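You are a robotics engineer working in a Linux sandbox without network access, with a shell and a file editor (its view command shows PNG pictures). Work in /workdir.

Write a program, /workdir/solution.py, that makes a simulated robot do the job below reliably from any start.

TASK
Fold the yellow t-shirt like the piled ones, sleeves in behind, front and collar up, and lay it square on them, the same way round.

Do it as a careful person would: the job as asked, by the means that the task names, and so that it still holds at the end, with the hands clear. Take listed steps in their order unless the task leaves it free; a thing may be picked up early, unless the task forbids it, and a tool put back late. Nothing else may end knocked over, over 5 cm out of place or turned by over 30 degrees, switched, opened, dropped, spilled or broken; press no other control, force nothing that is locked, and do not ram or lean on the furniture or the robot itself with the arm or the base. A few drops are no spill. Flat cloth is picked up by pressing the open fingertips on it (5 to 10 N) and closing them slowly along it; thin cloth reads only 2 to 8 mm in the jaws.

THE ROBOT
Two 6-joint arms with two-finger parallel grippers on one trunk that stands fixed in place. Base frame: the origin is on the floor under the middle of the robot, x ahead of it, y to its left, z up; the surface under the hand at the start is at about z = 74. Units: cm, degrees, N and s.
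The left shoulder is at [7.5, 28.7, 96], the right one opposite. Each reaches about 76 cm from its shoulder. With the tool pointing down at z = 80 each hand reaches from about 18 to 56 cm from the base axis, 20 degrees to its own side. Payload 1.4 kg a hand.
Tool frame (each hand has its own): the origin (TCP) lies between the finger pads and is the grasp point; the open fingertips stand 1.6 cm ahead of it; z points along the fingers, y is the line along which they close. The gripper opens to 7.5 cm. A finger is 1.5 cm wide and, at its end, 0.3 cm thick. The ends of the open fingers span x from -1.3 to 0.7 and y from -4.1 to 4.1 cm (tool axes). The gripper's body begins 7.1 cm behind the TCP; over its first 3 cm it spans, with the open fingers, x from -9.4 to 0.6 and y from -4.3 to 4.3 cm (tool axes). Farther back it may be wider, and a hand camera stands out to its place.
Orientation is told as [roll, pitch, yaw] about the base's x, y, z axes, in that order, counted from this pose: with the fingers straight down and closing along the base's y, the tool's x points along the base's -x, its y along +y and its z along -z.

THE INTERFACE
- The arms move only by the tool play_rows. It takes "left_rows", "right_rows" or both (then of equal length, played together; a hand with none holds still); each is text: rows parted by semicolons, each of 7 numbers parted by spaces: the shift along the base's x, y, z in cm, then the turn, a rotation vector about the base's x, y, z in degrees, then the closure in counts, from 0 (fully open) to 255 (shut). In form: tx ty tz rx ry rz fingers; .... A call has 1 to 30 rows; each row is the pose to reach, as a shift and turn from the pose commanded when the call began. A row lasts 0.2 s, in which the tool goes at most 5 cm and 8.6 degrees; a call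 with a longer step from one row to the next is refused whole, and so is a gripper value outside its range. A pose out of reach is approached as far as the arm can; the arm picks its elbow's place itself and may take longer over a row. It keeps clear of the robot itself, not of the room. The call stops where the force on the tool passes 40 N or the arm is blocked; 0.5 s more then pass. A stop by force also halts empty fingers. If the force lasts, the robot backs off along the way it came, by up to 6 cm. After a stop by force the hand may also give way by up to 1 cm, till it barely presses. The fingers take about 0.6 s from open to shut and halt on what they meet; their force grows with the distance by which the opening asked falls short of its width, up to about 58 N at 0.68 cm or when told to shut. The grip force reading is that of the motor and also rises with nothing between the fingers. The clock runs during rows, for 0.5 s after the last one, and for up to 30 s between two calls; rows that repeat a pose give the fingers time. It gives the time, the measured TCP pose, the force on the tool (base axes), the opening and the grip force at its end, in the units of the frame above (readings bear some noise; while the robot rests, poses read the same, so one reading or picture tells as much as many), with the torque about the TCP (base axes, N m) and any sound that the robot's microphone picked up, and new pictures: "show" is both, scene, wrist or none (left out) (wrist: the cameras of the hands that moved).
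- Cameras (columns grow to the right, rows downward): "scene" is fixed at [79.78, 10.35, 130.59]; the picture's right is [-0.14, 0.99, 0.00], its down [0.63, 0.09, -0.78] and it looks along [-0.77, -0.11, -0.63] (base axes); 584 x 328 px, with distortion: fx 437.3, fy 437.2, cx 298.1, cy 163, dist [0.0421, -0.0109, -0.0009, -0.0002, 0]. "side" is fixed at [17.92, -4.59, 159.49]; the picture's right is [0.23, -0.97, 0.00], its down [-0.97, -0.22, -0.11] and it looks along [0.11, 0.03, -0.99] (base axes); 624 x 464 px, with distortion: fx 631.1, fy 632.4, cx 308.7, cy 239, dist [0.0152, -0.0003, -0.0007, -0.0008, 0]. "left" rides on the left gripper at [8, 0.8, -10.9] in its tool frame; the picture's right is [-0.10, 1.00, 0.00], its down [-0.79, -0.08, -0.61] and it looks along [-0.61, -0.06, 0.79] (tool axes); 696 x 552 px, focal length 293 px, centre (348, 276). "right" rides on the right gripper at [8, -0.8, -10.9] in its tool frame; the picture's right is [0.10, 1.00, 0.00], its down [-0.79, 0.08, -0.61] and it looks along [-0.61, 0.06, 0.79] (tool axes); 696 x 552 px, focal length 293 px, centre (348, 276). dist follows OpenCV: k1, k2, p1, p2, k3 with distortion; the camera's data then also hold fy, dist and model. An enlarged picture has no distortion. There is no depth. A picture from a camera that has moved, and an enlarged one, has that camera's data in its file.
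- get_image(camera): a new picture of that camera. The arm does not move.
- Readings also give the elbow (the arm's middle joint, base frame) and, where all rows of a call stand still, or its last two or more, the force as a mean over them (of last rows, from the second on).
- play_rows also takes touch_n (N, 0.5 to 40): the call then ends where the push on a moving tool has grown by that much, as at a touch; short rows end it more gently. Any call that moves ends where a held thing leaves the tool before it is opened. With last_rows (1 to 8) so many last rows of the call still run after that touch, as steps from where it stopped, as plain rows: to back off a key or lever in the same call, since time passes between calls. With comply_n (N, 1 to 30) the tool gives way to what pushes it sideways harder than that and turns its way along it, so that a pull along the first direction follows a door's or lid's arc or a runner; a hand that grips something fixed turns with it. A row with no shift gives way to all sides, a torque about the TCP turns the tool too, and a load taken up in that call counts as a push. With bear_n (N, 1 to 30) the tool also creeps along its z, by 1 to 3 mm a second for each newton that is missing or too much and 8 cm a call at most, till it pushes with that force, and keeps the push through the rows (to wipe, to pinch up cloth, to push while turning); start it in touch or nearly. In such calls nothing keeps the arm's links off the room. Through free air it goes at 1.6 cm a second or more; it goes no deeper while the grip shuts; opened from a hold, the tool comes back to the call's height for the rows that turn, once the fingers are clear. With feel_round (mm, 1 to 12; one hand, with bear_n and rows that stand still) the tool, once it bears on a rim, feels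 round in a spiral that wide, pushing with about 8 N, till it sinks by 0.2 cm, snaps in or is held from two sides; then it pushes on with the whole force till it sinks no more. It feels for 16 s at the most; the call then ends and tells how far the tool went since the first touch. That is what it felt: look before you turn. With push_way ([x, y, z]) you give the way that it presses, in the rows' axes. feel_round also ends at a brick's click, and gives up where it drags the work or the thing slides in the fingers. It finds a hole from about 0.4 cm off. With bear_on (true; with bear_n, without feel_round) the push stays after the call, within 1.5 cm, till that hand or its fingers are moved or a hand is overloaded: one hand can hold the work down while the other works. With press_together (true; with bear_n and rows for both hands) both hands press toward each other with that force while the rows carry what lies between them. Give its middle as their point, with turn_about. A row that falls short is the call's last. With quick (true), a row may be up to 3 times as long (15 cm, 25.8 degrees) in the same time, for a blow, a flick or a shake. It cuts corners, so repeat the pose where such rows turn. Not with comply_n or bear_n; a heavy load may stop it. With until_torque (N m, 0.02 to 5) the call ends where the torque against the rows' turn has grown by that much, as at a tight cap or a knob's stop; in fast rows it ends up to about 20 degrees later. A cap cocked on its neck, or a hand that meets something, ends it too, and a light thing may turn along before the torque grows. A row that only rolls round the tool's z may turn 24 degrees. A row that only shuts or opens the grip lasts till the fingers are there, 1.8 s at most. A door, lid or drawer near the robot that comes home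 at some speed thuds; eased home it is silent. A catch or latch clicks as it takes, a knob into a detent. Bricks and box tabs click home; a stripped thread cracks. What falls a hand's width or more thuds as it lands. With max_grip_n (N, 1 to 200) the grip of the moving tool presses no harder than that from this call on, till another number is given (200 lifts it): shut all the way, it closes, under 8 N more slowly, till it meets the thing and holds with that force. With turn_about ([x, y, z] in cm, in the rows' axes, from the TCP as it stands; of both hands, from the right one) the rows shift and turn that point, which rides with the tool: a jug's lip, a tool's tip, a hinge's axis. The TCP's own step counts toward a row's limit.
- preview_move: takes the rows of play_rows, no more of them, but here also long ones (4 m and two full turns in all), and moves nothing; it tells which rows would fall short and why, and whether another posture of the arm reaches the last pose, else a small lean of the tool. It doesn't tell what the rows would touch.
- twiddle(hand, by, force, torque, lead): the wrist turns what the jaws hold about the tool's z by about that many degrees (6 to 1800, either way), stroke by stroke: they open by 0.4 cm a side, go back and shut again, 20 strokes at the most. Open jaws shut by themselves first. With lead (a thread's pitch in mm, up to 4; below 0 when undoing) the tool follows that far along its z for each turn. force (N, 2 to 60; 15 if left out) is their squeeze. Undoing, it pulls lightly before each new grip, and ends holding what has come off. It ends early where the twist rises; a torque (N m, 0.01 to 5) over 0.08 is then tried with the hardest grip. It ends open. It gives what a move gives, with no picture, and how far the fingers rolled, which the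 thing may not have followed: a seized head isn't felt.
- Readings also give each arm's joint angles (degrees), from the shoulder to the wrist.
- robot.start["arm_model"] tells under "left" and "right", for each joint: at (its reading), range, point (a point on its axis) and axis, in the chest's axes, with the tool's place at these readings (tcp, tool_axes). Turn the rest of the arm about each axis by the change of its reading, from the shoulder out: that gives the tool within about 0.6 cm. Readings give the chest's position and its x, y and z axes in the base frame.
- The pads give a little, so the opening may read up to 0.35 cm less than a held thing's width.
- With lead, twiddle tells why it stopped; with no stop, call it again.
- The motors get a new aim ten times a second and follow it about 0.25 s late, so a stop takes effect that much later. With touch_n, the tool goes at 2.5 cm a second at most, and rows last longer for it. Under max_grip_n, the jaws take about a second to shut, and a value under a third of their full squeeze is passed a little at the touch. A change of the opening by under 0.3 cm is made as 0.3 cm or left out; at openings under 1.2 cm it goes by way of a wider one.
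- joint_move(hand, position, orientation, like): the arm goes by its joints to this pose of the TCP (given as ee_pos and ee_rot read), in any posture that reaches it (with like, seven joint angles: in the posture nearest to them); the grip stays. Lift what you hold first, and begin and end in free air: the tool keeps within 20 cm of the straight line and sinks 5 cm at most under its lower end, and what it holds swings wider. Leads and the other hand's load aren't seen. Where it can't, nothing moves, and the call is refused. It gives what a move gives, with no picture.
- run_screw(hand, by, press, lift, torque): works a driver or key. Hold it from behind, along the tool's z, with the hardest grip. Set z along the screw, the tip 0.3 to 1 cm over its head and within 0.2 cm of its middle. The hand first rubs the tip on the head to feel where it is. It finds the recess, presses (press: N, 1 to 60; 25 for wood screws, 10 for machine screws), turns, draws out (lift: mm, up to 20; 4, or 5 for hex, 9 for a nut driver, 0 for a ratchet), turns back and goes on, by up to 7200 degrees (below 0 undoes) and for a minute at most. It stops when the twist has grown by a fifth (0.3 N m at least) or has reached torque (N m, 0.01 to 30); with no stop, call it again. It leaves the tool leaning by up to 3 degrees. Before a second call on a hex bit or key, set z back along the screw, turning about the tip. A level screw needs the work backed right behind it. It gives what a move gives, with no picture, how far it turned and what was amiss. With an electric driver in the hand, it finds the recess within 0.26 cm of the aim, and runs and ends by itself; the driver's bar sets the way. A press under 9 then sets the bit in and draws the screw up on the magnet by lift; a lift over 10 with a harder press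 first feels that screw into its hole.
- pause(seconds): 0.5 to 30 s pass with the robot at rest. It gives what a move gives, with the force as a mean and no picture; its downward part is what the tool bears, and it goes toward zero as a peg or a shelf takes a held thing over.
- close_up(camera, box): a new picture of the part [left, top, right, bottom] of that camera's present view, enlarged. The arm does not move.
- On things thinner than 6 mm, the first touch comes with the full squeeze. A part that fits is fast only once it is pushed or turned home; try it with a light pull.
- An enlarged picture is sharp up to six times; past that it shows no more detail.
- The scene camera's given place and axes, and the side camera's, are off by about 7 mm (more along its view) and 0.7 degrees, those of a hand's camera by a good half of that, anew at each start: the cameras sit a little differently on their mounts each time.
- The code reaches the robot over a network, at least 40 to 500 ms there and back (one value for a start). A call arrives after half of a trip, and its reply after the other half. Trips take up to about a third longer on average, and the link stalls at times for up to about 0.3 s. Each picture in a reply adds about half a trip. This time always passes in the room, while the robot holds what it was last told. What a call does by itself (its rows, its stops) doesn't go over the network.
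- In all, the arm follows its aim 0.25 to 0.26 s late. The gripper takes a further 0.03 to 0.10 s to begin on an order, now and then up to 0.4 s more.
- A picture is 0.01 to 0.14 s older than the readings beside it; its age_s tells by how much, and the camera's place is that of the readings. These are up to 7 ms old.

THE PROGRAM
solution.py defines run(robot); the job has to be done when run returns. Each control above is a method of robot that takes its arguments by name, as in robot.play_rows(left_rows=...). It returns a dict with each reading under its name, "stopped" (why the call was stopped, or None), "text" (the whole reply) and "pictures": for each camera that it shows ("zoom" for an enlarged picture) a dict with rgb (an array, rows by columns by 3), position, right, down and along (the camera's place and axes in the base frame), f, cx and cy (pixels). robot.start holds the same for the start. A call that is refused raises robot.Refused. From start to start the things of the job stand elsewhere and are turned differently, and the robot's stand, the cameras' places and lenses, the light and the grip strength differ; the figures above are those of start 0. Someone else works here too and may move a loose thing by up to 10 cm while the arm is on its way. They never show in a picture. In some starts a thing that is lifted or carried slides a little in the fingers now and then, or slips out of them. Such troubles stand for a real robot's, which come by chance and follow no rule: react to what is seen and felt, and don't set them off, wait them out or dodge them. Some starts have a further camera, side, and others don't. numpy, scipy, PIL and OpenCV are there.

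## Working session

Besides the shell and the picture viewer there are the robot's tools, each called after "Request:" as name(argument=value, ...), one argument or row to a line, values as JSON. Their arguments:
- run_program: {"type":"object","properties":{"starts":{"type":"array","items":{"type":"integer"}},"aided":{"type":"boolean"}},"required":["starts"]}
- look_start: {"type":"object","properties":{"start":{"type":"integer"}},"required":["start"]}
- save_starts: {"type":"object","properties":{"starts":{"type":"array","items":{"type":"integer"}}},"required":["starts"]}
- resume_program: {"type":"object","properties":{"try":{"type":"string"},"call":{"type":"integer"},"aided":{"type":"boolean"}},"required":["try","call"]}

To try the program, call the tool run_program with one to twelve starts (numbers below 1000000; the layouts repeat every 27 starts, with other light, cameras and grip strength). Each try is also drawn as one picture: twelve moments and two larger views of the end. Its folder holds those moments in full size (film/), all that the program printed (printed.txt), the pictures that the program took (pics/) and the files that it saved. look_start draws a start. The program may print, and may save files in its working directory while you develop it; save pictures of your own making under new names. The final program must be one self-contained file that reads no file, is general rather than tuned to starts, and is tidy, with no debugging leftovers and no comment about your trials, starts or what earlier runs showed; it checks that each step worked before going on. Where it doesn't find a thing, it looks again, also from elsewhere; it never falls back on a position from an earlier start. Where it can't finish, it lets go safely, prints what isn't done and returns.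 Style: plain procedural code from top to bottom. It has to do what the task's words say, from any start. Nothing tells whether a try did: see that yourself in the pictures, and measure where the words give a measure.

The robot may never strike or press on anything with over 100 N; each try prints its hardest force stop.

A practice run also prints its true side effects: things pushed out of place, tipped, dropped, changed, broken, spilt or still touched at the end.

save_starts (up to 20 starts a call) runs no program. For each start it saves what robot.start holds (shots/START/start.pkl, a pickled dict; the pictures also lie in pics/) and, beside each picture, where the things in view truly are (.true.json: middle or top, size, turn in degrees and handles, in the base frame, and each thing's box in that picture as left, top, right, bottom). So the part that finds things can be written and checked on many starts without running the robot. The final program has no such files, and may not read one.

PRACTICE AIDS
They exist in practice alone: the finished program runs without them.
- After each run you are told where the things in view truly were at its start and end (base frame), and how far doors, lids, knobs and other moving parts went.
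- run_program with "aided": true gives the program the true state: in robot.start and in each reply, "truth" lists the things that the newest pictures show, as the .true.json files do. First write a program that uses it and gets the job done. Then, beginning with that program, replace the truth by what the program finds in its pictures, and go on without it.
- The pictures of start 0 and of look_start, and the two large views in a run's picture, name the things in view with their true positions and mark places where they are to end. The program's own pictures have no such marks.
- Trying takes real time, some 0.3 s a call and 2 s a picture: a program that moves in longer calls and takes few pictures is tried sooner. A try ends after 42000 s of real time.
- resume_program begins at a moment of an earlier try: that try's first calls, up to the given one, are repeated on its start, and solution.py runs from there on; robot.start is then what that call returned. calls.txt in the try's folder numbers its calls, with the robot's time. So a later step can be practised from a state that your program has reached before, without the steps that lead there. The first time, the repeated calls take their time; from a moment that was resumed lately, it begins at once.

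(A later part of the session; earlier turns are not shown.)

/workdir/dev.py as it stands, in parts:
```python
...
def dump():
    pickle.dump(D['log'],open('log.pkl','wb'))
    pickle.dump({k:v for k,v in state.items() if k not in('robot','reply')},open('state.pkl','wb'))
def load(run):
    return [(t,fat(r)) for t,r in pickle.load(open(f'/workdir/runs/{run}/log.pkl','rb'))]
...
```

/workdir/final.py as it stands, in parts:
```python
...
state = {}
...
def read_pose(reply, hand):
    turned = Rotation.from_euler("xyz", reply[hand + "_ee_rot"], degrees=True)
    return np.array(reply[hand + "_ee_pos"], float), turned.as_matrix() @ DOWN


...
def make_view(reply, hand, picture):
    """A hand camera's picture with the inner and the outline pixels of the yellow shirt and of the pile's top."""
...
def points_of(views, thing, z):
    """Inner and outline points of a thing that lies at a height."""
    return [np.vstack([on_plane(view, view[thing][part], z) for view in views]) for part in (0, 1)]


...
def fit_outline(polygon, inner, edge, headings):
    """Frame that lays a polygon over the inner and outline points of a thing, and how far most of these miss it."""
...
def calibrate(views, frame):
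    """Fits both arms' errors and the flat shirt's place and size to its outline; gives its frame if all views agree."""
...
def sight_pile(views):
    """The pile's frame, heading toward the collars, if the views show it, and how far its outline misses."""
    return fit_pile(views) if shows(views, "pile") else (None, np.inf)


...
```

Request:
run_program(
  starts=[1018,1012,1008,1009,1015,1001,1002,1019,1000,1004,1007,1011],
)

```text
start 1018: the program ran to its end; ended at 156 s after 90 calls; force stops 0; side effects: none; picture: runs/029_start1018/film.png
truly, at the start (base frame, cm): yellow t-shirt middle [41.2, 10.0, 74.2], its own corners (two of the hem, then the upper outer ends) [[18.0, 20.5, 74.2], [24.2, -8.9, 74.2], [55.8, -10.4, 74.3], [46.3, 34.6, 74.3]], the middle of its top edge [58.8, 13.7, 74.2], 100% lying open; folded blue t-shirt middle [32.9, -33.1, 77.0], turned -52.0 degrees; folded red t-shirt middle [32.8, -32.9, 75.0], turned -55.0 degrees; washing basket middle [46.8, 49.8, 77.5], turned -90.0 degrees
truly, at the end (base frame, cm): yellow t-shirt middle [33.5, -34.2, 79.7], its own corners (two of the hem, then the upper outer ends) [[34.5, -27.5, 78.5], [40.8, -30.9, 78.6], [34.6, -32.6, 80.3], [40.7, -34.7, 80.5]], the middle of its top edge [42.1, -28.6, 78.1], 27% lying open; folded blue t-shirt middle [32.9, -33.1, 77.0], turned -52.0 degrees; folded red t-shirt middle [32.8, -32.9, 75.0], turned -55.0 degrees; washing basket middle [46.8, 49.8, 77.5], turned -90.0 degrees
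The folded t-shirt measures 19.8 by 18.1 cm; its edges are up to 1.9 cm off the pile's.

start 1012: the program ran to its end; ended at 323 s after 161 calls; force stops 1, the hardest at 44 N; side effects: kid pile was pushed out of place; kid tee is still touched; picture: runs/029_start1012/film.png
truly, at the start (base frame, cm): yellow t-shirt middle [41.1, 5.0, 74.2], its own corners (two of the hem, then the upper outer ends) [[20.5, 20.0, 74.2], [20.7, -10.2, 74.2], [51.3, -18.0, 74.3], [51.0, 28.1, 74.3]], the middle of its top edge [59.1, 5.1, 74.2], 100% lying open; folded blue t-shirt middle [25.2, -32.8, 77.0], turned -84.0 degrees; folded red t-shirt middle [25.8, -32.0, 75.0], turned -87.0 degrees
truly, at the end (base frame, cm): yellow t-shirt middle [22.3, -42.2, 79.7], its own corners (two of the hem, then the upper outer ends) [[23.7, -37.3, 78.4], [27.3, -37.2, 78.5], [18.1, -35.9, 78.3], [28.7, -38.3, 79.6]], the middle of its top edge [26.2, -32.9, 77.5], 25% lying open; folded red t-shirt middle [21.1, -38.7, 75.0], turned -21.0 degrees; folded blue t-shirt middle [21.0, -42.7, 77.0], turned -17.0 degrees; washing basket middle [46.8, 49.8, 77.5], turned -90.0 degrees
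The folded t-shirt measures 21.1 by 17.4 cm; its edges are up to 2.9 cm off the pile's.
Not done: the t-shirt doesn't lie square on the pile.
Not done: the hand didn't get beside the pile.

start 1008: the program ran to its end; ended at 234 s after 111 calls; force stops 0; side effects: none; picture: runs/029_start1008/film.png
truly, at the start (base frame, cm): yellow t-shirt middle [40.1, 7.8, 74.2], its own corners (two of the hem, then the upper outer ends) [[19.1, 22.2, 74.2], [20.1, -7.9, 74.2], [50.9, -14.8, 74.3], [49.4, 31.2, 74.3]], the middle of its top edge [58.1, 8.4, 74.2], 100% lying open; folded blue t-shirt middle [40.6, -34.9, 77.0], turned -85.0 degrees; folded red t-shirt middle [41.2, -34.1, 75.0], turned -87.0 degrees; washing basket middle [51.8, 49.8, 77.5], turned -90.0 degrees
truly, at the end (base frame, cm): yellow t-shirt middle [40.0, -34.9, 79.7], its own corners (two of the hem, then the upper outer ends) [[44.9, -31.1, 79.3], [47.3, -37.8, 79.2], [44.6, -33.9, 78.1], [45.2, -38.9, 80.3]], the middle of its top edge [50.7, -34.5, 77.9], 27% lying open; folded blue t-shirt middle [40.6, -34.9, 77.0], turned -86.0 degrees; folded red t-shirt middle [41.2, -34.7, 75.0], turned -88.0 degrees; washing basket middle [51.8, 49.8, 77.5], turned -90.0 degrees
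The folded t-shirt measures 19.8 by 17.4 cm; its edges are up to 1.2 cm off the pile's.

start 1009: the program ran to its end; ended at 255 s after 122 calls; force stops 1, the hardest at 40 N; side effects: none; picture: runs/029_start1009/film.png
truly, at the start (base frame, cm): yellow t-shirt middle [53.3, 0.3, 74.2], its own corners (two of the hem, then the upper outer ends) [[32.7, 15.2, 74.2], [32.9, -14.9, 74.2], [63.5, -22.6, 74.3], [63.2, 23.4, 74.3]], the middle of its top edge [71.3, 0.4, 74.2], 100% lying open; folded blue t-shirt middle [36.1, -40.7, 77.0], turned -90.0 degrees; folded red t-shirt middle [36.6, -40.2, 75.0], turned -93.0 degrees
truly, at the end (base frame, cm): yellow t-shirt middle [34.5, -40.4, 79.7], its own corners (two of the hem, then the upper outer ends) [[40.2, -38.8, 78.7], [41.0, -45.4, 78.6], [39.7, -40.3, 79.2], [39.8, -42.4, 79.1]], the middle of its top edge [43.8, -42.8, 78.2], 29% lying open; folded blue t-shirt middle [35.8, -41.2, 77.0], turned -95.0 degrees; folded red t-shirt middle [36.7, -40.7, 75.0], turned -96.0 degrees; washing basket middle [56.8, 44.8, 77.5], turned -90.0 degrees
The folded t-shirt measures 19.5 by 19.5 cm; its edges are up to 1.7 cm off the pile's.

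start 1015: the program ran to its end; ended at 196 s after 101 calls; force stops 0; side effects: none; picture: runs/029_start1015/film.png
truly, at the start (base frame, cm): yellow t-shirt middle [40.1, 10.1, 74.2], its own corners (two of the hem, then the upper outer ends) [[18.9, 24.2, 74.2], [20.3, -5.8, 74.2], [51.2, -12.4, 74.3], [49.1, 33.6, 74.3]], the middle of its top edge [58.1, 11.0, 74.2], 100% lying open; folded blue t-shirt middle [27.8, -30.3, 77.0], turned -69.0 degrees; folded red t-shirt middle [28.0, -29.2, 75.0], turned -71.0 degrees; washing basket middle [46.8, 49.8, 77.5], turned -90.0 degrees
truly, at the end (base frame, cm): yellow t-shirt middle [31.0, -30.3, 79.6], its own corners (two of the hem, then the upper outer ends) [[34.4, -27.0, 78.4], [36.1, -29.7, 78.8], [35.5, -26.4, 78.9], [37.5, -31.6, 79.7]], the middle of its top edge [40.8, -26.0, 77.6], 30% lying open; folded blue t-shirt middle [31.2, -30.3, 77.0], turned -69.0 degrees; folded red t-shirt middle [31.4, -29.2, 75.0], turned -71.0 degrees; washing basket middle [46.8, 49.8, 77.5], turned -90.0 degrees
The folded t-shirt measures 20.4 by 18.7 cm; its edges are up to 1.8 cm off the pile's.

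start 1001: the program ran to its end; ended at 197 s after 102 calls; force stops 0; side effects: none; picture: runs/029_start1001/film.png
truly, at the start (base frame, cm): yellow t-shirt middle [41.5, 1.6, 74.2], its own corners (two of the hem, then the upper outer ends) [[20.3, 15.7, 74.2], [21.7, -14.4, 74.2], [52.6, -20.9, 74.3], [50.5, 25.1, 74.3]], the middle of its top edge [59.5, 2.5, 74.2], 100% lying open; folded blue t-shirt middle [30.3, -39.5, 77.0], turned -64.0 degrees; folded red t-shirt middle [30.5, -38.5, 75.0], turned -67.0 degrees; washing basket middle [46.8, 44.8, 77.5], turned -90.0 degrees
truly, at the end (base frame, cm): yellow t-shirt middle [32.6, -39.6, 79.5], its own corners (two of the hem, then the upper outer ends) [[35.6, -37.6, 78.3], [39.2, -41.6, 78.4], [36.4, -36.1, 78.2], [39.5, -41.1, 79.3]], the middle of its top edge [42.0, -35.3, 75.9], 28% lying open; folded blue t-shirt middle [32.2, -39.5, 77.0], turned -65.0 degrees; folded red t-shirt middle [32.3, -38.5, 75.0], turned -67.0 degrees; washing basket middle [46.8, 44.8, 77.5], turned -90.0 degrees
The folded t-shirt measures 19.9 by 18.0 cm; its edges are up to 1.6 cm off the pile's.

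start 1002: the program ran to its end; ended at 222 s after 110 calls; force stops 0; side effects: none; picture: runs/029_start1002/film.png
truly, at the start (base frame, cm): yellow t-shirt middle [38.9, 0.1, 74.2], its own corners (two of the hem, then the upper outer ends) [[17.7, 14.1, 74.2], [19.2, -15.9, 74.2], [50.1, -22.3, 74.3], [47.8, 23.6, 74.3]], the middle of its top edge [56.9, 1.0, 74.2], 100% lying open; folded blue t-shirt middle [38.0, -43.0, 77.0], turned -62.0 degrees; folded red t-shirt middle [38.1, -42.2, 75.0], turned -65.0 degrees; washing basket middle [51.8, 39.8, 77.5], turned -90.0 degrees
truly, at the end (base frame, cm): yellow t-shirt middle [38.3, -42.3, 79.3], its own corners (two of the hem, then the upper outer ends) [[41.2, -37.1, 78.6], [44.0, -43.1, 78.8], [42.7, -39.6, 78.1], [45.6, -43.0, 79.5]], the middle of its top edge [47.3, -37.8, 76.0], 29% lying open; folded blue t-shirt middle [37.8, -42.6, 77.0], turned -64.0 degrees; folded red t-shirt middle [38.2, -42.1, 75.0], turned -66.0 degrees; washing basket middle [51.8, 39.8, 77.5], turned -90.0 degrees
The folded t-shirt measures 19.4 by 18.1 cm; its edges are up to 1.5 cm off the pile's.

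start 1019: the program ran to its end; ended at 162 s after 96 calls; force stops 0; side effects: none; picture: runs/029_start1019/film.png
truly, at the start (base frame, cm): yellow t-shirt middle [42.3, 14.3, 74.2], its own corners (two of the hem, then the upper outer ends) [[20.1, 26.8, 74.2], [23.7, -3.1, 74.2], [55.0, -7.4, 74.3], [49.6, 38.3, 74.3]], the middle of its top edge [60.2, 16.4, 74.2], 100% lying open; folded blue t-shirt middle [33.5, -26.7, 77.0], turned -121.0 degrees; folded red t-shirt middle [33.6, -26.2, 75.0], turned -124.0 degrees
truly, at the end (base frame, cm): yellow t-shirt middle [33.1, -25.6, 79.8], its own corners (two of the hem, then the upper outer ends) [[40.1, -27.9, 78.8], [37.1, -31.6, 79.0], [35.7, -29.1, 79.3], [36.5, -29.8, 80.2]], the middle of its top edge [42.4, -29.5, 78.2], 28% lying open; folded blue t-shirt middle [33.5, -26.7, 77.0], turned -121.0 degrees; folded red t-shirt middle [33.6, -26.2, 75.0], turned -124.0 degrees
The folded t-shirt measures 20.2 by 20.3 cm; its edges are up to 2.7 cm off the pile's.
Not done: the t-shirt doesn't lie square on the pile.

start 1000: the program ran to its end; ended at 162 s after 92 calls; force stops 0; side effects: none; picture: runs/029_start1000/film.png
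truly, at the start (base frame, cm): yellow t-shirt middle [39.9, 2.8, 74.2], its own corners (two of the hem, then the upper outer ends) [[20.2, 18.9, 74.2], [18.6, -11.1, 74.2], [48.7, -20.7, 74.3], [51.2, 25.2, 74.3]], the middle of its top edge [57.9, 1.8, 74.2], 100% lying open; folded blue t-shirt middle [33.4, -41.2, 77.0], turned -65.0 degrees; folded red t-shirt middle [33.6, -40.2, 75.0], turned -68.0 degrees
truly, at the end (base frame, cm): yellow t-shirt middle [33.0, -40.4, 79.6], its own corners (two of the hem, then the upper outer ends) [[35.6, -33.5, 78.5], [39.4, -39.4, 78.7], [35.8, -37.3, 78.6], [40.7, -40.2, 79.4]], the middle of its top edge [43.0, -36.9, 77.5], 29% lying open; folded blue t-shirt middle [33.4, -41.2, 77.0], turned -65.0 degrees; folded red t-shirt middle [33.6, -40.2, 75.0], turned -68.0 degrees; washing basket middle [46.8, 44.8, 77.5], turned -90.0 degrees
The folded t-shirt measures 19.3 by 18.3 cm; its edges are up to 1.4 cm off the pile's.

start 1004: the program ran to its end; ended at 155 s after 91 calls; force stops 0; side effects: none; picture: runs/029_start1004/film.png
truly, at the start (base frame, cm): yellow t-shirt middle [41.1, 13.8, 74.2], its own corners (two of the hem, then the upper outer ends) [[22.4, 31.0, 74.2], [19.0, 1.1, 74.2], [48.5, -10.2, 74.3], [53.7, 35.5, 74.3]], the middle of its top edge [59.0, 11.7, 74.2], 100% lying open; folded blue t-shirt middle [38.4, -31.8, 77.0], turned -86.0 degrees; folded red t-shirt middle [38.9, -31.2, 75.0], turned -89.0 degrees; washing basket middle [46.8, 54.8, 77.5], turned -90.0 degrees
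truly, at the end (base frame, cm): yellow t-shirt middle [37.5, -31.4, 79.5], its own corners (two of the hem, then the upper outer ends) [[42.7, -26.9, 78.3], [44.1, -32.8, 78.5], [41.2, -30.4, 78.7], [43.3, -34.4, 80.0]], the middle of its top edge [48.3, -30.8, 78.2], 29% lying open; folded blue t-shirt middle [38.4, -31.8, 77.0], turned -86.0 degrees; folded red t-shirt middle [38.9, -31.2, 75.0], turned -89.0 degrees
The folded t-shirt measures 20.4 by 18.4 cm; its edges are up to 1.3 cm off the pile's.

start 1007: the program ran to its end; ended at 215 s after 110 calls; force stops 0; side effects: none; picture: runs/029_start1007/film.png
truly, at the start (base frame, cm): yellow t-shirt middle [41.8, -1.7, 74.2], its own corners (two of the hem, then the upper outer ends) [[23.0, 15.4, 74.2], [19.8, -14.6, 74.2], [49.4, -25.7, 74.3], [54.2, 20.1, 74.3]], the middle of its top edge [59.7, -3.6, 74.2], 100% lying open; folded blue t-shirt middle [38.2, -43.9, 77.0], turned -56.0 degrees; folded red t-shirt middle [38.2, -43.5, 75.0], turned -59.0 degrees
truly, at the end (base frame, cm): yellow t-shirt middle [38.5, -44.1, 79.7], its own corners (two of the hem, then the upper outer ends) [[43.9, -41.5, 78.7], [46.9, -43.3, 78.8], [41.3, -40.9, 79.9], [45.4, -43.4, 80.2]], the middle of its top edge [45.8, -38.5, 78.2], 26% lying open; folded blue t-shirt middle [38.2, -44.1, 77.0], turned -57.0 degrees; folded red t-shirt middle [38.3, -43.7, 75.0], turned -59.0 degrees; washing basket middle [51.8, 39.8, 77.5], turned -90.0 degrees
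The folded t-shirt measures 19.9 by 17.7 cm; its edges are up to 1.9 cm off the pile's.

start 1011: the program ran to its end; ended at 218 s after 112 calls; force stops 0; side effects: none; picture: runs/029_start1011/film.png
truly, at the start (base frame, cm): yellow t-shirt middle [45.2, 1.9, 74.2], its own corners (two of the hem, then the upper outer ends) [[24.9, 17.3, 74.2], [24.5, -12.8, 74.2], [54.9, -21.3, 74.3], [55.6, 24.7, 74.3]], the middle of its top edge [63.2, 1.6, 74.2], 100% lying open; folded blue t-shirt middle [43.2, -41.2, 77.0], turned -60.0 degrees; folded red t-shirt middle [43.2, -40.6, 75.0], turned -62.0 degrees
truly, at the end (base frame, cm): yellow t-shirt middle [43.0, -41.2, 79.6], its own corners (two of the hem, then the upper outer ends) [[46.8, -35.5, 78.8], [51.3, -39.6, 78.8], [45.1, -37.6, 79.9], [49.8, -40.5, 80.4]], the middle of its top edge [50.6, -36.9, 78.3], 27% lying open; folded blue t-shirt middle [43.0, -41.4, 77.0], turned -62.0 degrees; folded red t-shirt middle [43.3, -41.0, 75.0], turned -65.0 degrees; washing basket middle [56.8, 44.8, 77.5], turned -90.0 degrees
The folded t-shirt measures 19.1 by 19.3 cm; its edges are up to 1.3 cm off the pile's.
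```

```bash
cd /workdir; ls runs/029_start1012 runs/029_start1012/pics; cut -c1-200 runs/029_start1012/calls.txt | sed -n 55,170p
```

```text
runs/029_start1012:
calls.txt
film
film.png
pics
printed.txt
solution.py

runs/029_start1012/pics:
000_left.json
000_left.png
000_right.json
000_right.png
000_scene.json
000_scene.png
000_side.json
000_side.png
002_left.json
002_left.png
003_right.json
003_right.png
007_left.json
007_left.png
008_right.json
008_right.png
012_left.json
012_left.png
013_right.json
013_right.png
017_left.json
017_left.png
018_right.json
018_right.png
022_right.json
022_right.png
046_left.json
046_left.png
047_right.json
047_right.png
051_left.json
051_left.png
075_left.json
075_left.png
076_right.json
076_right.png
080_right.json
080_right.png
084_right.json
084_right.png
088_right.json
088_right.png
092_right.json
092_right.png
095_left.json
095_left.png
096_right.json
096_right.png
100_right.json
100_right.png
104_right.json
104_right.png
115_right.json
115_right.png
118_right.json
118_right.png
129_right.json
129_right.png
133_right.json
133_right.png
136_right.json
136_right.png
149_right.json
149_right.png
158_right.json
158_right.png
162_right.json
162_right.png
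171_right.json
171_right.png
174_right.json
174_right.png
186_right.json
186_right.png
189_right.json
189_right.png
55 100.1 s play_rows
56 103.8 s play_rows
57 106.1 s pause
58 106.4 s get_image
59 107.0 s get_image
60 112.5 s play_rows
61 114.8 s pause
62 115.1 s get_image
63 118.8 s play_rows
64 121.1 s pause
65 121.4 s get_image
66 125.5 s play_rows
67 127.8 s pause
68 128.0 s get_image
69 131.8 s play_rows
70 134.1 s pause
71 134.4 s get_image
72 138.3 s play_rows
73 140.6 s pause
74 140.9 s get_image
75 141.5 s get_image
76 145.0 s play_rows
77 147.3 s pause
78 147.6 s get_image
79 151.3 s play_rows
80 153.6 s pause
81 153.9 s get_image
82 156.3 s play_rows
83 158.1 s play_rows
84 159.8 s play_rows
85 161.4 s play_rows
86 164.2 s play_rows
87 166.0 s play_rows
88 169.1 s play_rows
89 171.3 s pause
90 171.7 s get_image
91 175.3 s play_rows
92 177.6 s pause
93 177.9 s get_image
94 180.3 s play_rows
95 182.1 s play_rows
96 183.8 s play_rows
97 185.4 s play_rows
98 188.2 s play_rows
99 190.0 s play_rows
100 193.0 s play_rows
101 195.3 s pause
102 195.6 s get_image
103 199.3 s play_rows
104 201.6 s pause
105 201.9 s get_image
106 206.9 s play_rows
107 209.2 s pause
108 209.5 s get_image
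109 212.1 s play_rows
110 213.4 s pause
111 215.6 s play_rows
112 217.2 s play_rows
113 220.4 s play_rows
114 222.5 s play_rows
115 224.5 s play_rows
116 227.1 s play_rows
117 229.3 s play_rows
118 231.6 s pause
119 231.9 s get_image
120 234.8 s play_rows
121 237.0 s play_rows
122 239.0 s play_rows
123 241.3 s play_rows
124 244.8 s play_rows
125 247.1 s play_rows
126 249.4 s pause
127 249.7 s get_image
128 253.5 s play_rows
129 255.8 s pause
130 256.1 s get_image
131 257.6 s play_rows
132 261.7 s play_rows
133 263.7 s play_rows
134 268.6 s play_rows
135 270.4 s play_rows
136 274.1 s play_rows
137 276.3 s pause
138 276.6 s get_image
139 280.3 s play_rows
140 282.6 s pause
141 282.9 s get_image
142 284.5 s play_rows
143 287.1 s play_rows
144 288.4 s pause
145 290.6 s play_rows
146 295.6 s play_rows
147 298.5 s play_rows
148 299.8 s pause
149 303.7 s play_rows
150 306.0 s pause
151 306.3 s get_image
152 310.0 s play_rows
153 312.3 s pause
154 312.6 s get_image
155 314.1 s play_rows
156 315.9 s play_rows
157 317.2 s pause
158 318.8 s play_rows
159 320.1 s pause
160 321.1 s play_rows
161 322.4 s pause
```

View /workdir/runs/029_start1012/film.png

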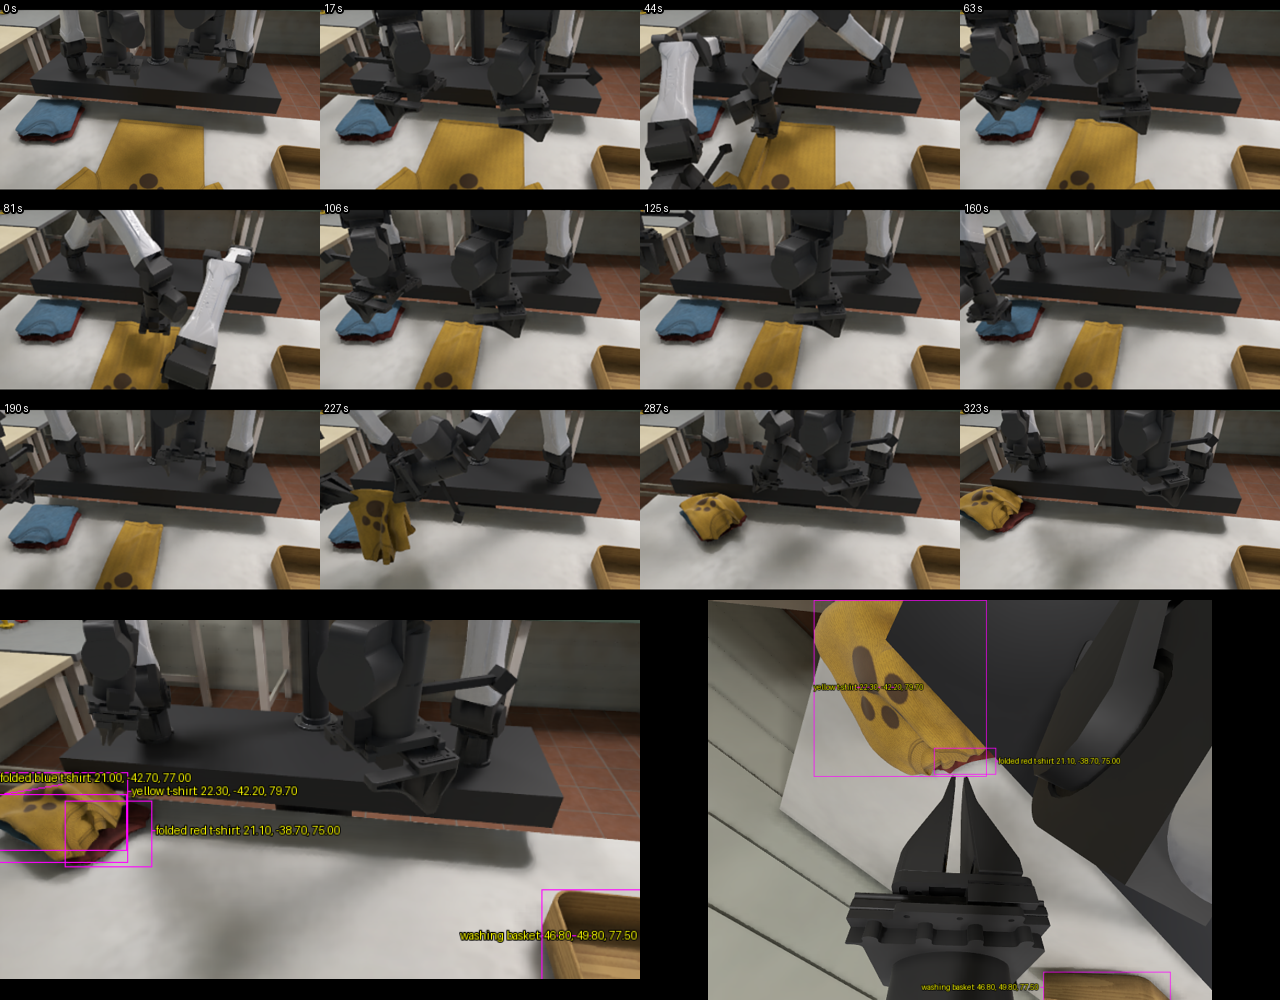

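```bash
cd /workdir; cat runs/029_start1012/pics/080_right.json; echo; python3 - <<'E'
import cv2,glob,numpy as np
fs=[f'runs/029_start1012/pics/{n:03d}_right.png' for n in (80,84,88,92,96,100,104,115,118,129,133,149,158,162,171,174)]
ims=[cv2.putText(cv2.resize(cv2.imread(f),(400,317)),f[-13:-4],(5,20),0,.6,(0,255,0),1) for f in fs]
cv2.imwrite('v.png',np.vstack([np.hstack(ims[i:i+4]) for i in range(0,16,4)]))
E
```

```text
{"position": [26.84, -23.07, 110.75], "right": [0.8846, 0.4286, 0.1837], "down": [0.2182, -0.7286, 0.6493], "along": [0.4122, -0.5343, -0.738], "f": 293.0, "cx": 348.0, "cy": 276.0, "age_s": 0.029}
```

View /workdir/v.png

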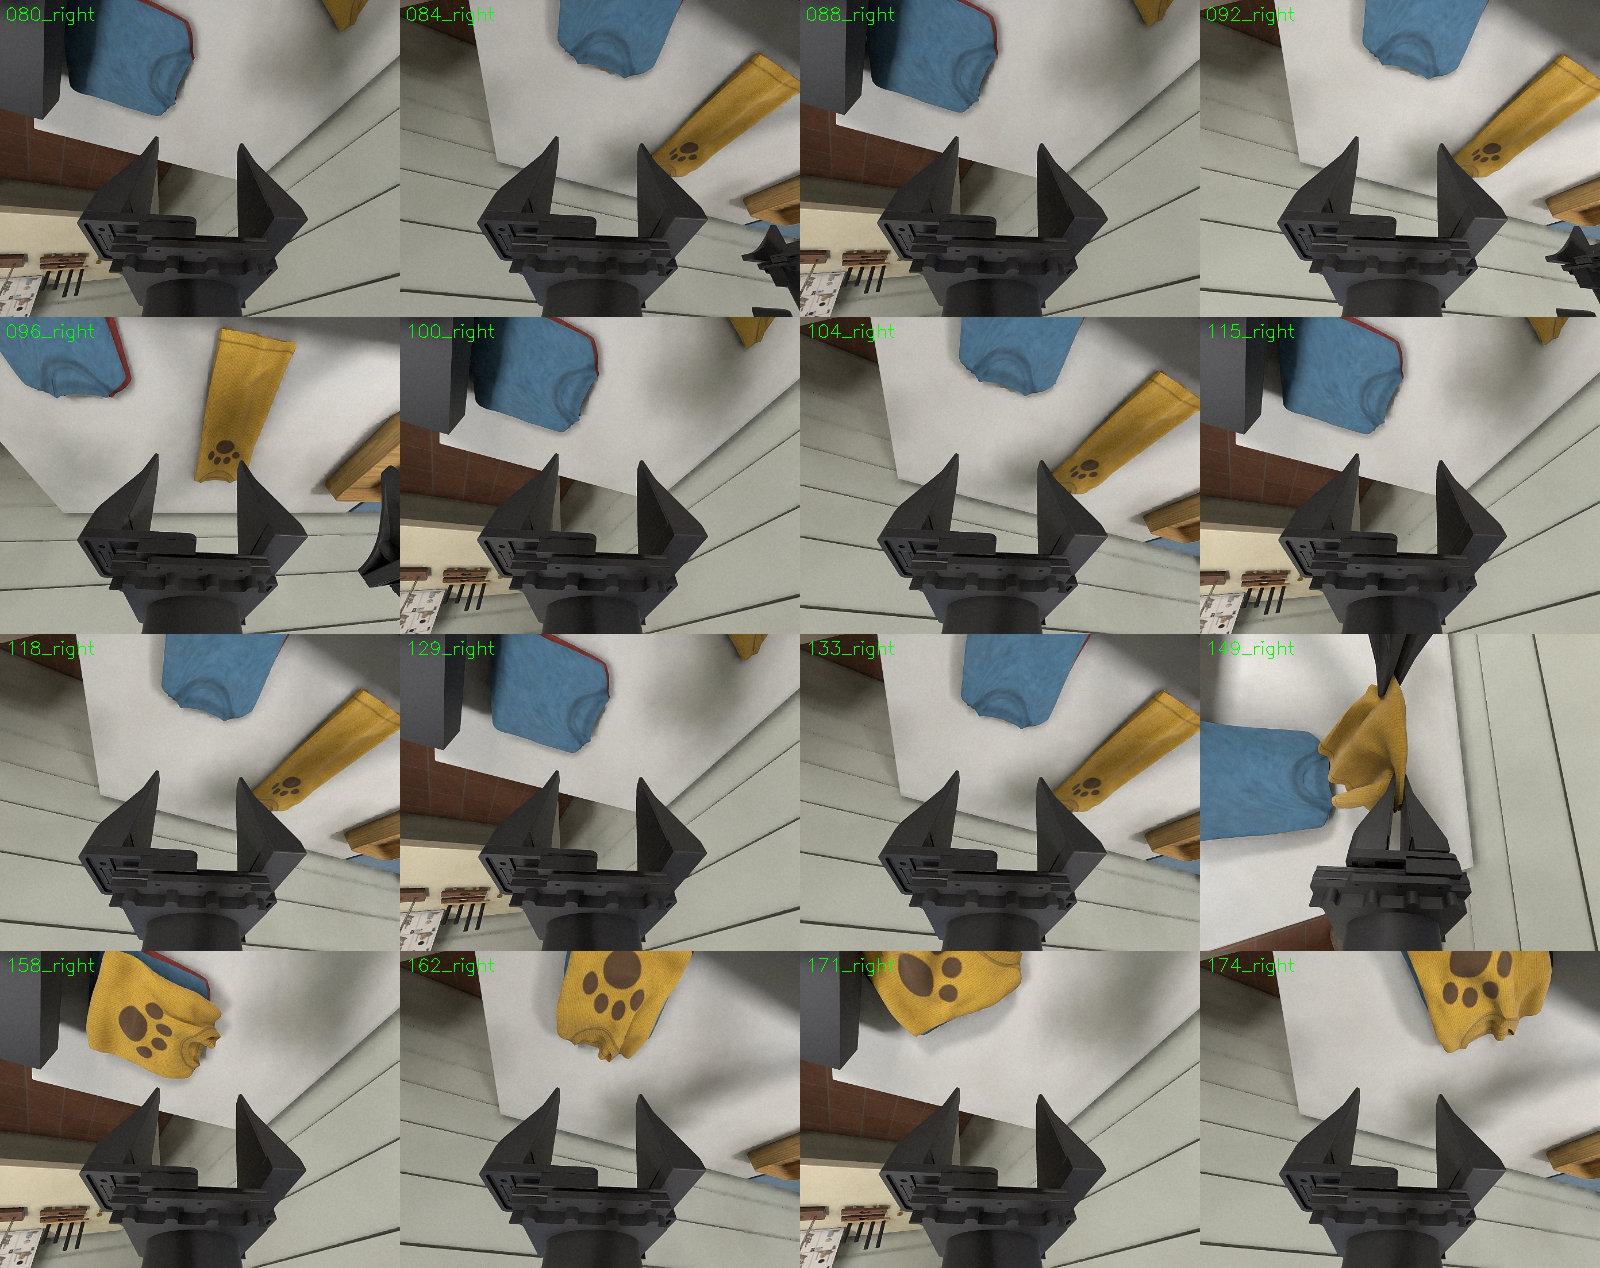

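```bash
cd /workdir; cat > rep.py <<'E'
"""Rebuilds the views of an unaided run from its saved pictures."""
import json,glob,pickle,os,numpy as np,cv2,final as F
np.set_printoptions(precision=2,suppress=True,linewidth=200)
S=pickle.load(open('/workdir/shots/0/start.pkl','rb'))
MOUNT={}
for h in F.HANDS:
    p,A=F.read_pose(S,h); c=S['pictures'][h]
    MOUNT[h]=A.T@(c['position']-p),A.T@np.c_[c['right'],c['down'],c['along']]
def view(f):
    h='left' if 'left' in os.path.basename(f) else 'right'
    c={k:np.array(v) if isinstance(v,list) else v for k,v in json.load(open(f[:-4]+'.json')).items()}
    c['rgb']=cv2.imread(f)[...,::-1]
    A=F.Rotation.from_matrix(np.c_[c['right'],c['down'],c['along']]@MOUNT[h][1].T).as_matrix(); p=c['position']-A@MOUNT[h][0]
    r={h+'_ee_pos':p,h+'_ee_rot':F.Rotation.from_matrix(A@F.DOWN).as_euler('xyz',degrees=True)}
    v=F.make_view(r,h,c); v['n']=int(os.path.basename(f)[:3]); return v
def files(run): return [f for f in sorted(glob.glob(f'/workdir/runs/{run}/pics/*_left.png')+glob.glob(f'/workdir/runs/{run}/pics/*_right.png')) if '/000_' not in f]
def calib(run):
    fn=f'/workdir/runs/{run}/cal.pkl'
    if not os.path.exists(fn):
        F.state['errors']={h:np.zeros(18) for h in F.HANDS}
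        V=[view(f) for f in files(run)[:8]]
        fr=F.calibrate(V,F.fit_outline(F.SHIRT,*F.points_of(V,'shirt',F.CLOTH),range(0,360,45))[0])
        pickle.dump((fr,F.state['errors'],F.state.get('outline')),open(fn,'wb'))
    fr,F.state['errors'],F.state['outline']=pickle.load(open(fn,'rb')); return fr
def pic(run,n,h='right'): return view(f'/workdir/runs/{run}/pics/{n:03d}_{h}.png')
def marked(v,thing):
    im=v['picture']['rgb'][...,::-1].copy()
    for p in v[thing][0].astype(int): im[p[1],p[0]]=(0,255,0)
    for p in v[thing][1].astype(int): cv2.circle(im,tuple(map(int,p)),1,(255,0,255),-1)
    return im
E
python3 - <<'E'
from rep import *
r='029_start1012'; print(calib(r)); print(F.state['errors'])
print(F.sight_pile([pic(r,n) for n in (3,8,13,18)]))
for a in ((80,84),(88,92),(96,),(100,104),(115,118),(129,133),(149,)):
    V=[pic(r,n) for n in a]; print(a,F.sight_pile(V),[F.sight_pile([v]) for v in V])
cv2.imwrite('v.png',np.vstack([np.hstack([marked(pic(r,n),'pile') for n in a]) for a in ((80,84),(129,149))]))
E
```

```text
[20.74  4.58 -0.  ]
{'left': array([ 0.19, -0.21,  0.3 ,  1.64,  1.44,  1.85, -0.4 ,  0.03, -0.25,  0.62,  0.06, -0.15,  0.03, -0.16,  0.04,  0.08,  0.17,  0.58]), 'right': array([ 0.37, -0.4 , -0.09, -1.24,  1.66, -4.46, -0.18,  0.08, -0.  , -0.83, -0.08,  0.03, -0.37, -0.58, -0.05,  0.67,  0.04, -0.63])}
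(array([ 25.39, -32.37,   4.76]), np.float64(0.1686315707924863))
(80, 84) (array([ 25.48, -33.12,  92.72]), np.float64(1.005683711131673)) [(array([ 25.98, -33.03,  88.86]), np.float64(0.893260200722964)), (array([ 25.36, -33.1 ,   5.02]), np.float64(0.16059949709527432))]
(88, 92) (array([ 26.36, -34.22, -87.03]), np.float64(0.99656294912639)) [(array([ 25.91, -32.91,  89.01]), np.float64(0.7960557324564923)), (array([ 25.37, -33.1 ,   5.08]), np.float64(0.14421306443704962))]
(96,) (array([ 25.38, -32.49,   4.78]), np.float64(0.24957331986978754)) [(array([ 25.38, -32.49,   4.78]), np.float64(0.24957331986978754))]
(100, 104) (array([ 25.45, -33.1 ,  92.79]), np.float64(0.8634919334093399)) [(array([ 25.66, -32.96,  90.73]), np.float64(0.7588557312036683)), (array([ 25.37, -33.11,   5.11]), np.float64(0.15732495357216472))]
(115, 118) (array([ 27.25, -33.22,   5.66]), np.float64(0.38442797347791874)) [(array([ 27.45, -33.31,   5.46]), np.float64(0.5639825996931753)), (array([ 27.04, -33.14,   5.33]), np.float64(0.15295806089233735))]
(129, 133) (array([ 28.65, -33.25,   5.32]), np.float64(0.22937741735488323)) [(array([ 28.68, -33.33,   5.23]), np.float64(0.25699846809247895)), (array([ 28.6 , -33.18,   5.28]), np.float64(0.14955099306684205))]
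(149,) (array([ 28.75, -33.34,   3.84]), np.float64(0.1472982883920862)) [(array([ 28.75, -33.34,   3.84]), np.float64(0.1472982883920862))]
```

View /workdir/v.png

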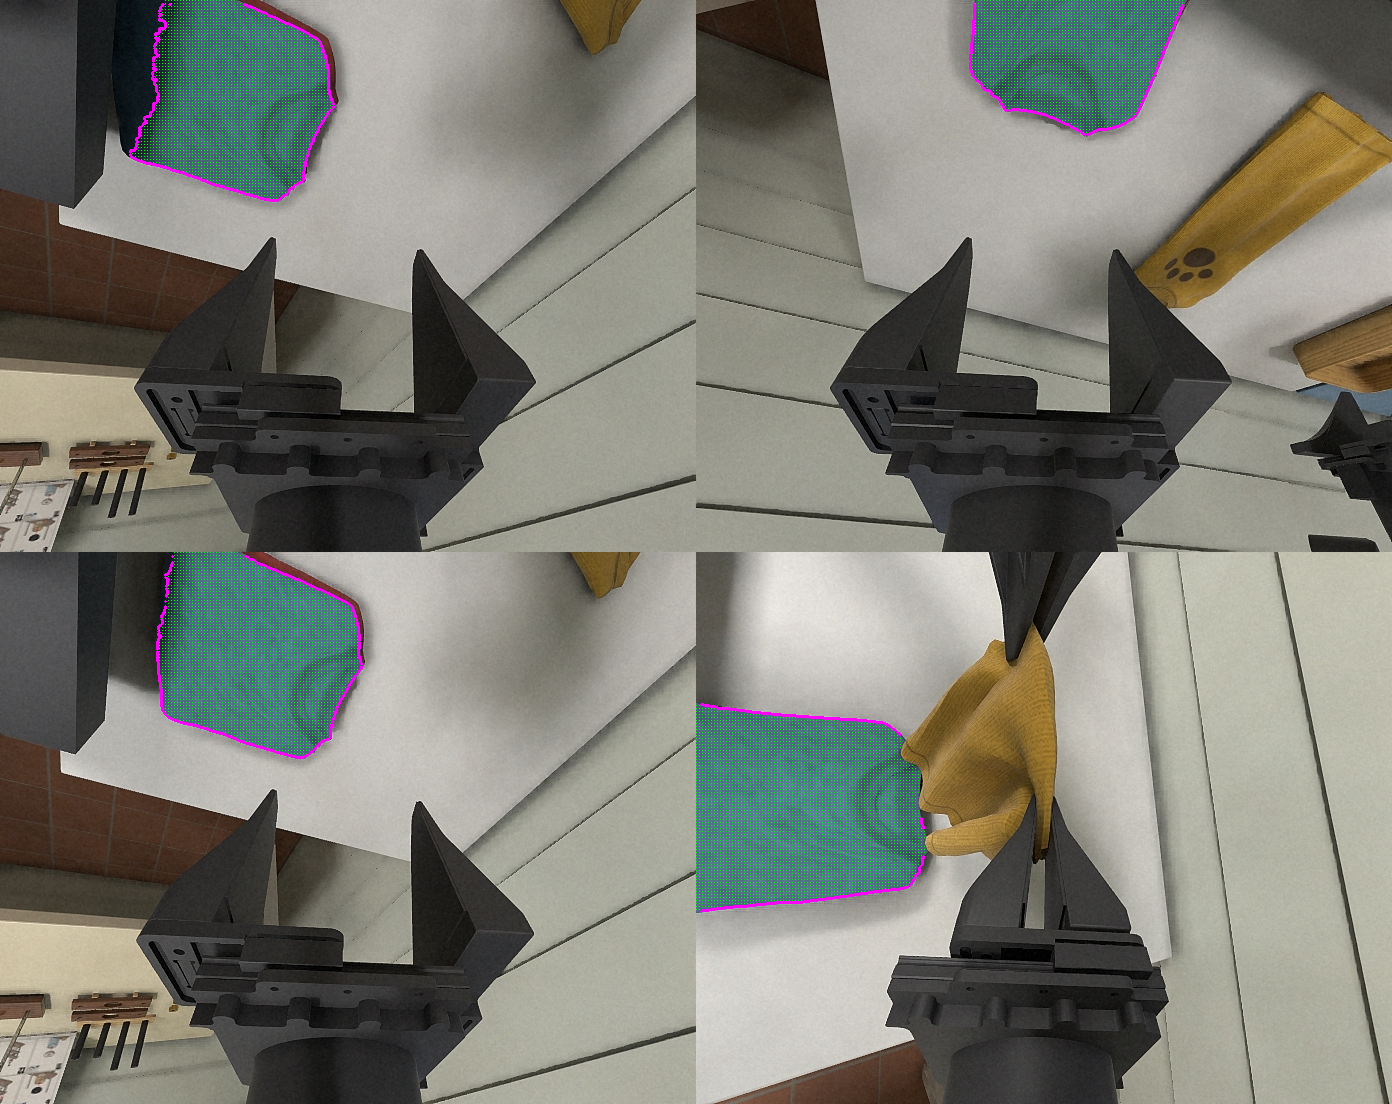

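```bash
cd /workdir; sed -n 1,60p fin.py; ls runs/029_start1012/film; python3 - <<'E'
import cv2,numpy as np
r='runs/029_start1012/pics/'
cv2.imwrite('v.png',np.vstack([np.hstack([cv2.imread(r+n+'.png') for n in a]) for a in (('076_right','136_right'),('149_right','158_right'))]))
E
```

```text
"""Final packets: one ortho view each, merged from the two inspection views, with the pile's true box."""
import sys,re,glob
from strips import *
ims=[]
for a in sys.argv[2:]:
    n,_,ss=a.partition(':')
    for s in (ss.split(',') if ss else [d.split('start')[1] for d in sorted(glob.glob(f'runs/{int(n):03d}_start*'))]):
        L=runlog(n,s); vs=views(L,'after3')[-2:]
        if not vs: continue
        B=tr(L,'blue','after3'); f=np.r_[B['centre'][:2],B['yaw']+90]
        v=min(vs,key=lambda v:abs(F.to_local(f,v['picture']['position'])[1]))
        im=ortho(v,f,79.5,-14,14,14,12); cv2.rectangle(im,(168-108,168-119),(168+108,168+119),(0,255,0),1)
        ims.append((im,f'{n}:{s} '+' '.join(re.findall(r'variant (.*)',open(f'runs/{int(n):03d}_start{s}/trace.txt').read()))))
c=int(sys.argv[1]); sheet.sheet(ims,c,min(1600//c,400))
00_0s.png
01_17s.png
02_44s.png
03_63s.png
04_81s.png
05_106s.png
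06_125s.png
07_160s.png
08_190s.png
09_227s.png
10_287s.png
11_323s.png
```

View /workdir/v.png

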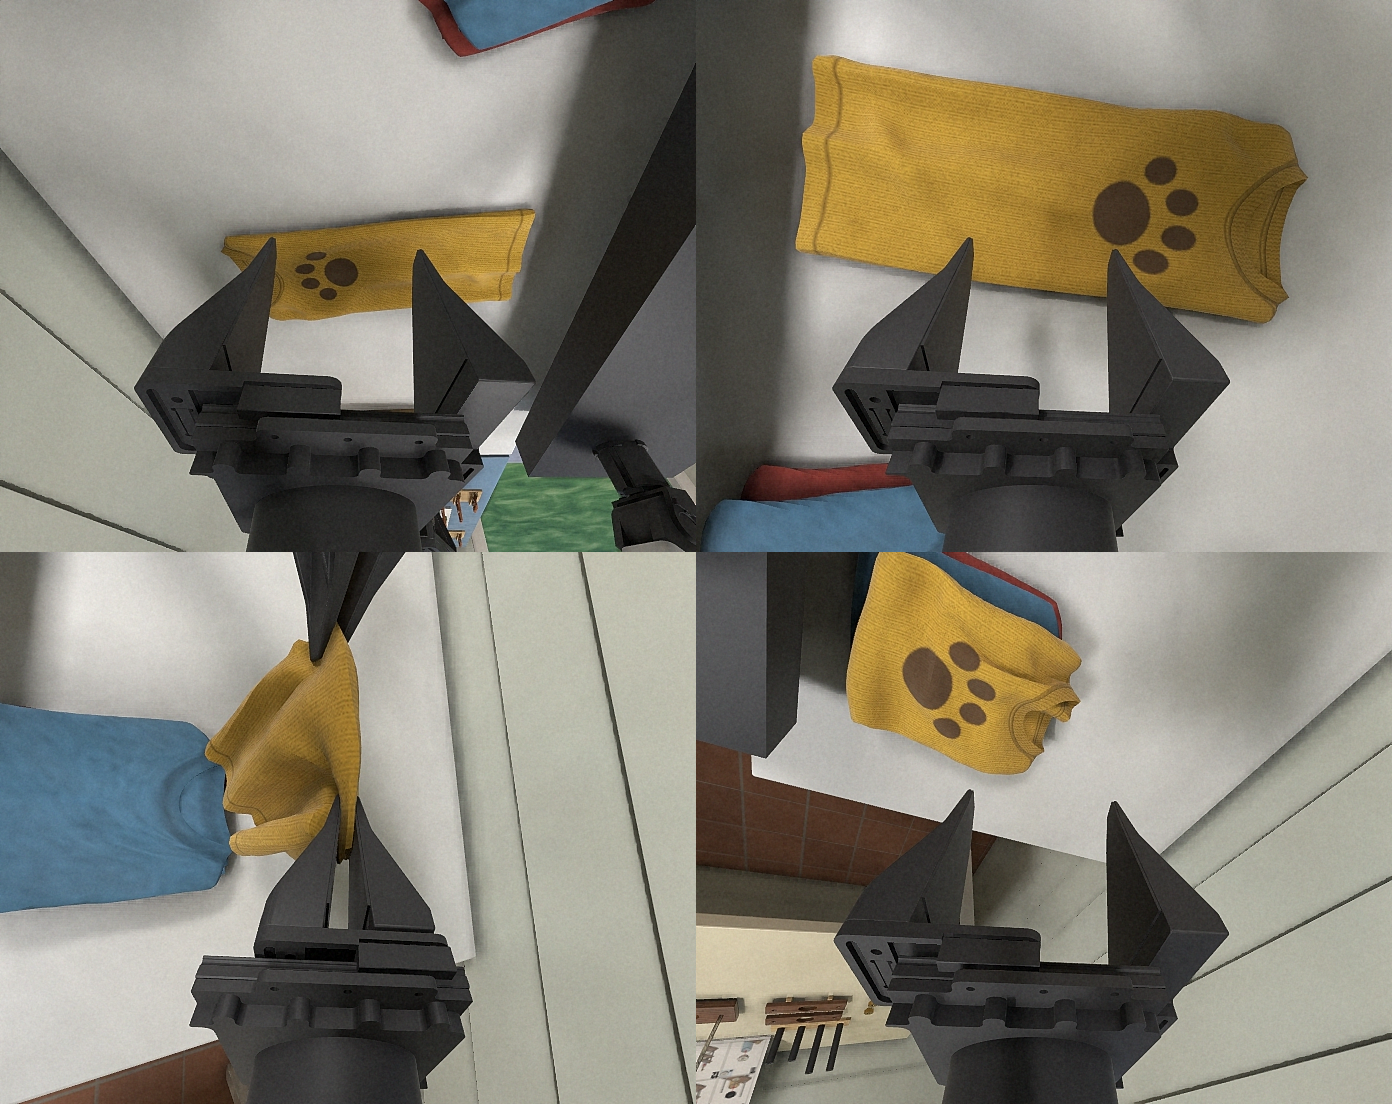

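```bash
cd /workdir; cat strips.py | head -30; cat sheet.py; for d in runs/029_*; do echo $d $(ls $d/pics/*.png | grep -v 000_ | sed 's#.*/##;s#.png##;s#_right#r#;s#_left#l#' | tail -n +9| tr '\n' ' '); done
```

```text
"""Mosaic of the two side views, fingers masked out."""
import sys,re,pickle,cv2,numpy as np,sheet
import final as F
from dev import load
def runlog(n,s):
    d=f'{int(n):03d}_start{s}'; F.state.update(pickle.load(open(f'runs/{d}/state.pkl','rb'))); return load(d)
def tr(L,name,tag=None):
    for t,r in L[::-1]:
        if tag and t!=tag: continue
        for x in r.get('truth') or []:
            if name in x['name']: return x
def ortho(v,frame,z,u0,u1,w,k=10):
    U,V=np.meshgrid(np.arange(u1,u0,-1/k),np.arange(w,-w,-1/k),indexing='ij')
    P=np.r_[frame[:2],z]+np.stack([U,V,0*U],-1)@F.rotation(frame[2]*F.Z).T
    c,A=F.camera(v,F.state['errors'][v['hand']]); l=(P-c)@A; p=v['picture']
    uv=(l[...,:2]/np.maximum(l[...,2:],.1)*p['f']+[p['cx'],p['cy']]).astype(np.float32)
    im=cv2.remap(p['rgb'][:,:,::-1].copy(),uv[...,0],uv[...,1],1)
    return (255*(im/255.)**.8).astype(np.uint8)
def views(L,tag):
    return [F.make_view(r,h,r['pictures'][h]) for t,r in L if t==tag for h in F.HANDS if h in r.get('pictures',{})]
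def merge(ims):
    s=[cv2.GaussianBlur(cv2.cvtColor(i,cv2.COLOR_BGR2HSV)[...,1:].astype(np.float32)@np.float32([1,1]),(0,0),1) for i in ims]
    return np.where((s[0]>s[1]-45)[...,None],ims[0],ims[1])
if __name__=='__main__':
    ims=[]; tag=sys.argv[1]; cols=int(sys.argv[2])
    for a in sys.argv[3:]:
        n,runs=a.split(':')
        for s in runs.split(','):
            L=runlog(n,s); vs=views(L,tag)[-2:]
            if not vs: continue
import sys,pickle,cv2,numpy as np
def sheet(ims,cols,w,out='v.png'):
    o=[]
    for im,lab in ims:
        im=cv2.resize(im,(w,int(w*im.shape[0]/im.shape[1])),interpolation=cv2.INTER_AREA if w<im.shape[1] else cv2.INTER_CUBIC)
        cv2.putText(im,lab,(4,14),0,.45,(0,255,0),1); o.append(im)
    rows=[]
    for i in range(0,len(o),cols):
        r=o[i:i+cols]; H=max(x.shape[0] for x in r)
        r=np.hstack([np.pad(x,((0,H-x.shape[0]),(0,0),(0,0))) for x in r]); rows.append(np.pad(r,((0,0),(0,cols*w-r.shape[1]),(0,0))))
    cv2.imwrite(out,np.vstack(rows))
if __name__=='__main__':
    from dev import load
    cols,w=int(sys.argv[1]),int(sys.argv[2]); n,runs=sys.argv[3].split(':'); tags=sys.argv[4].split(','); cams=sys.argv[5].split(',')
    crop=[float(x) for x in sys.argv[6].split(',')] if len(sys.argv)>6 else None
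    ims=[]
    for run in runs.split(','):
        for t,r in load(f'{int(n):03d}_start{run}/'):
            if t in tags or tags==['all']:
                for c in cams:
                    if c in r.get('pictures',{}):
                        im=r['pictures'][c]['rgb'][:,:,::-1].copy()
                        if crop:
                            H,W=im.shape[:2]; im=im[int(crop[1]*H):int(crop[3]*H),int(crop[0]*W):int(crop[2]*W)].copy()
                        im=(255*(im/255.)**.8).astype(np.uint8)
                        ims.append((im,f'{run} {t} {c}'))
    sheet(ims,cols,w,sys.argv[7] if len(sys.argv)>7 else 'v.png')
runs/029_start1000 021r 045l 046r 050l 073l 074r 078r 082r 086r 102r 112r 115r
runs/029_start1001 022r 046l 047r 051l 074l 075r 079r 083r 094r 098r 102r 115r 125r 128r
runs/029_start1002 022r 046l 047r 051l 073l 074r 078r 082r 091r 095r 098r 112r 121r 125r 134r 138r
runs/029_start1004 021r 045l 046r 050l 073l 074r 078r 082r 086r 101r 111r 114r
runs/029_start1007 022r 045l 046r 050l 073l 074r 078r 082r 091r 095r 099r 112r 122r 125r 135r 138r
runs/029_start1008 022r 047l 048r 052l 075l 076r 080r 084r 093r 097r 101r 114r 124r 127r 137r 140r
runs/029_start1009 029l 030r 034r 059l 060r 064l 087l 088r 092r 096r 104r 108r 112r 126r 135r 139r 148r 151r
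runs/029_start1011 022r 046l 047r 051l 075l 076r 080r 084r 093r 097r 100r 115r 125r 128r 138r 141r
runs/029_start1012 022r 046l 047r 051l 075l 076r 080r 084r 088r 092r 095l 096r 100r 104r 115r 118r 129r 133r 136r 149r 158r 162r 171r 174r 186r 189r
runs/029_start1015 022r 046l 047r 051l 074l 075r 079r 083r 094r 098r 102r 115r 124r 128r
runs/029_start1018 021r 045l 046r 050l 072l 073r 077r 081r 085r 100r 109r 113r
runs/029_start1019 021r 045l 046r 050l 074l 075r 079r 083r 087r 102r 118r 121r
```

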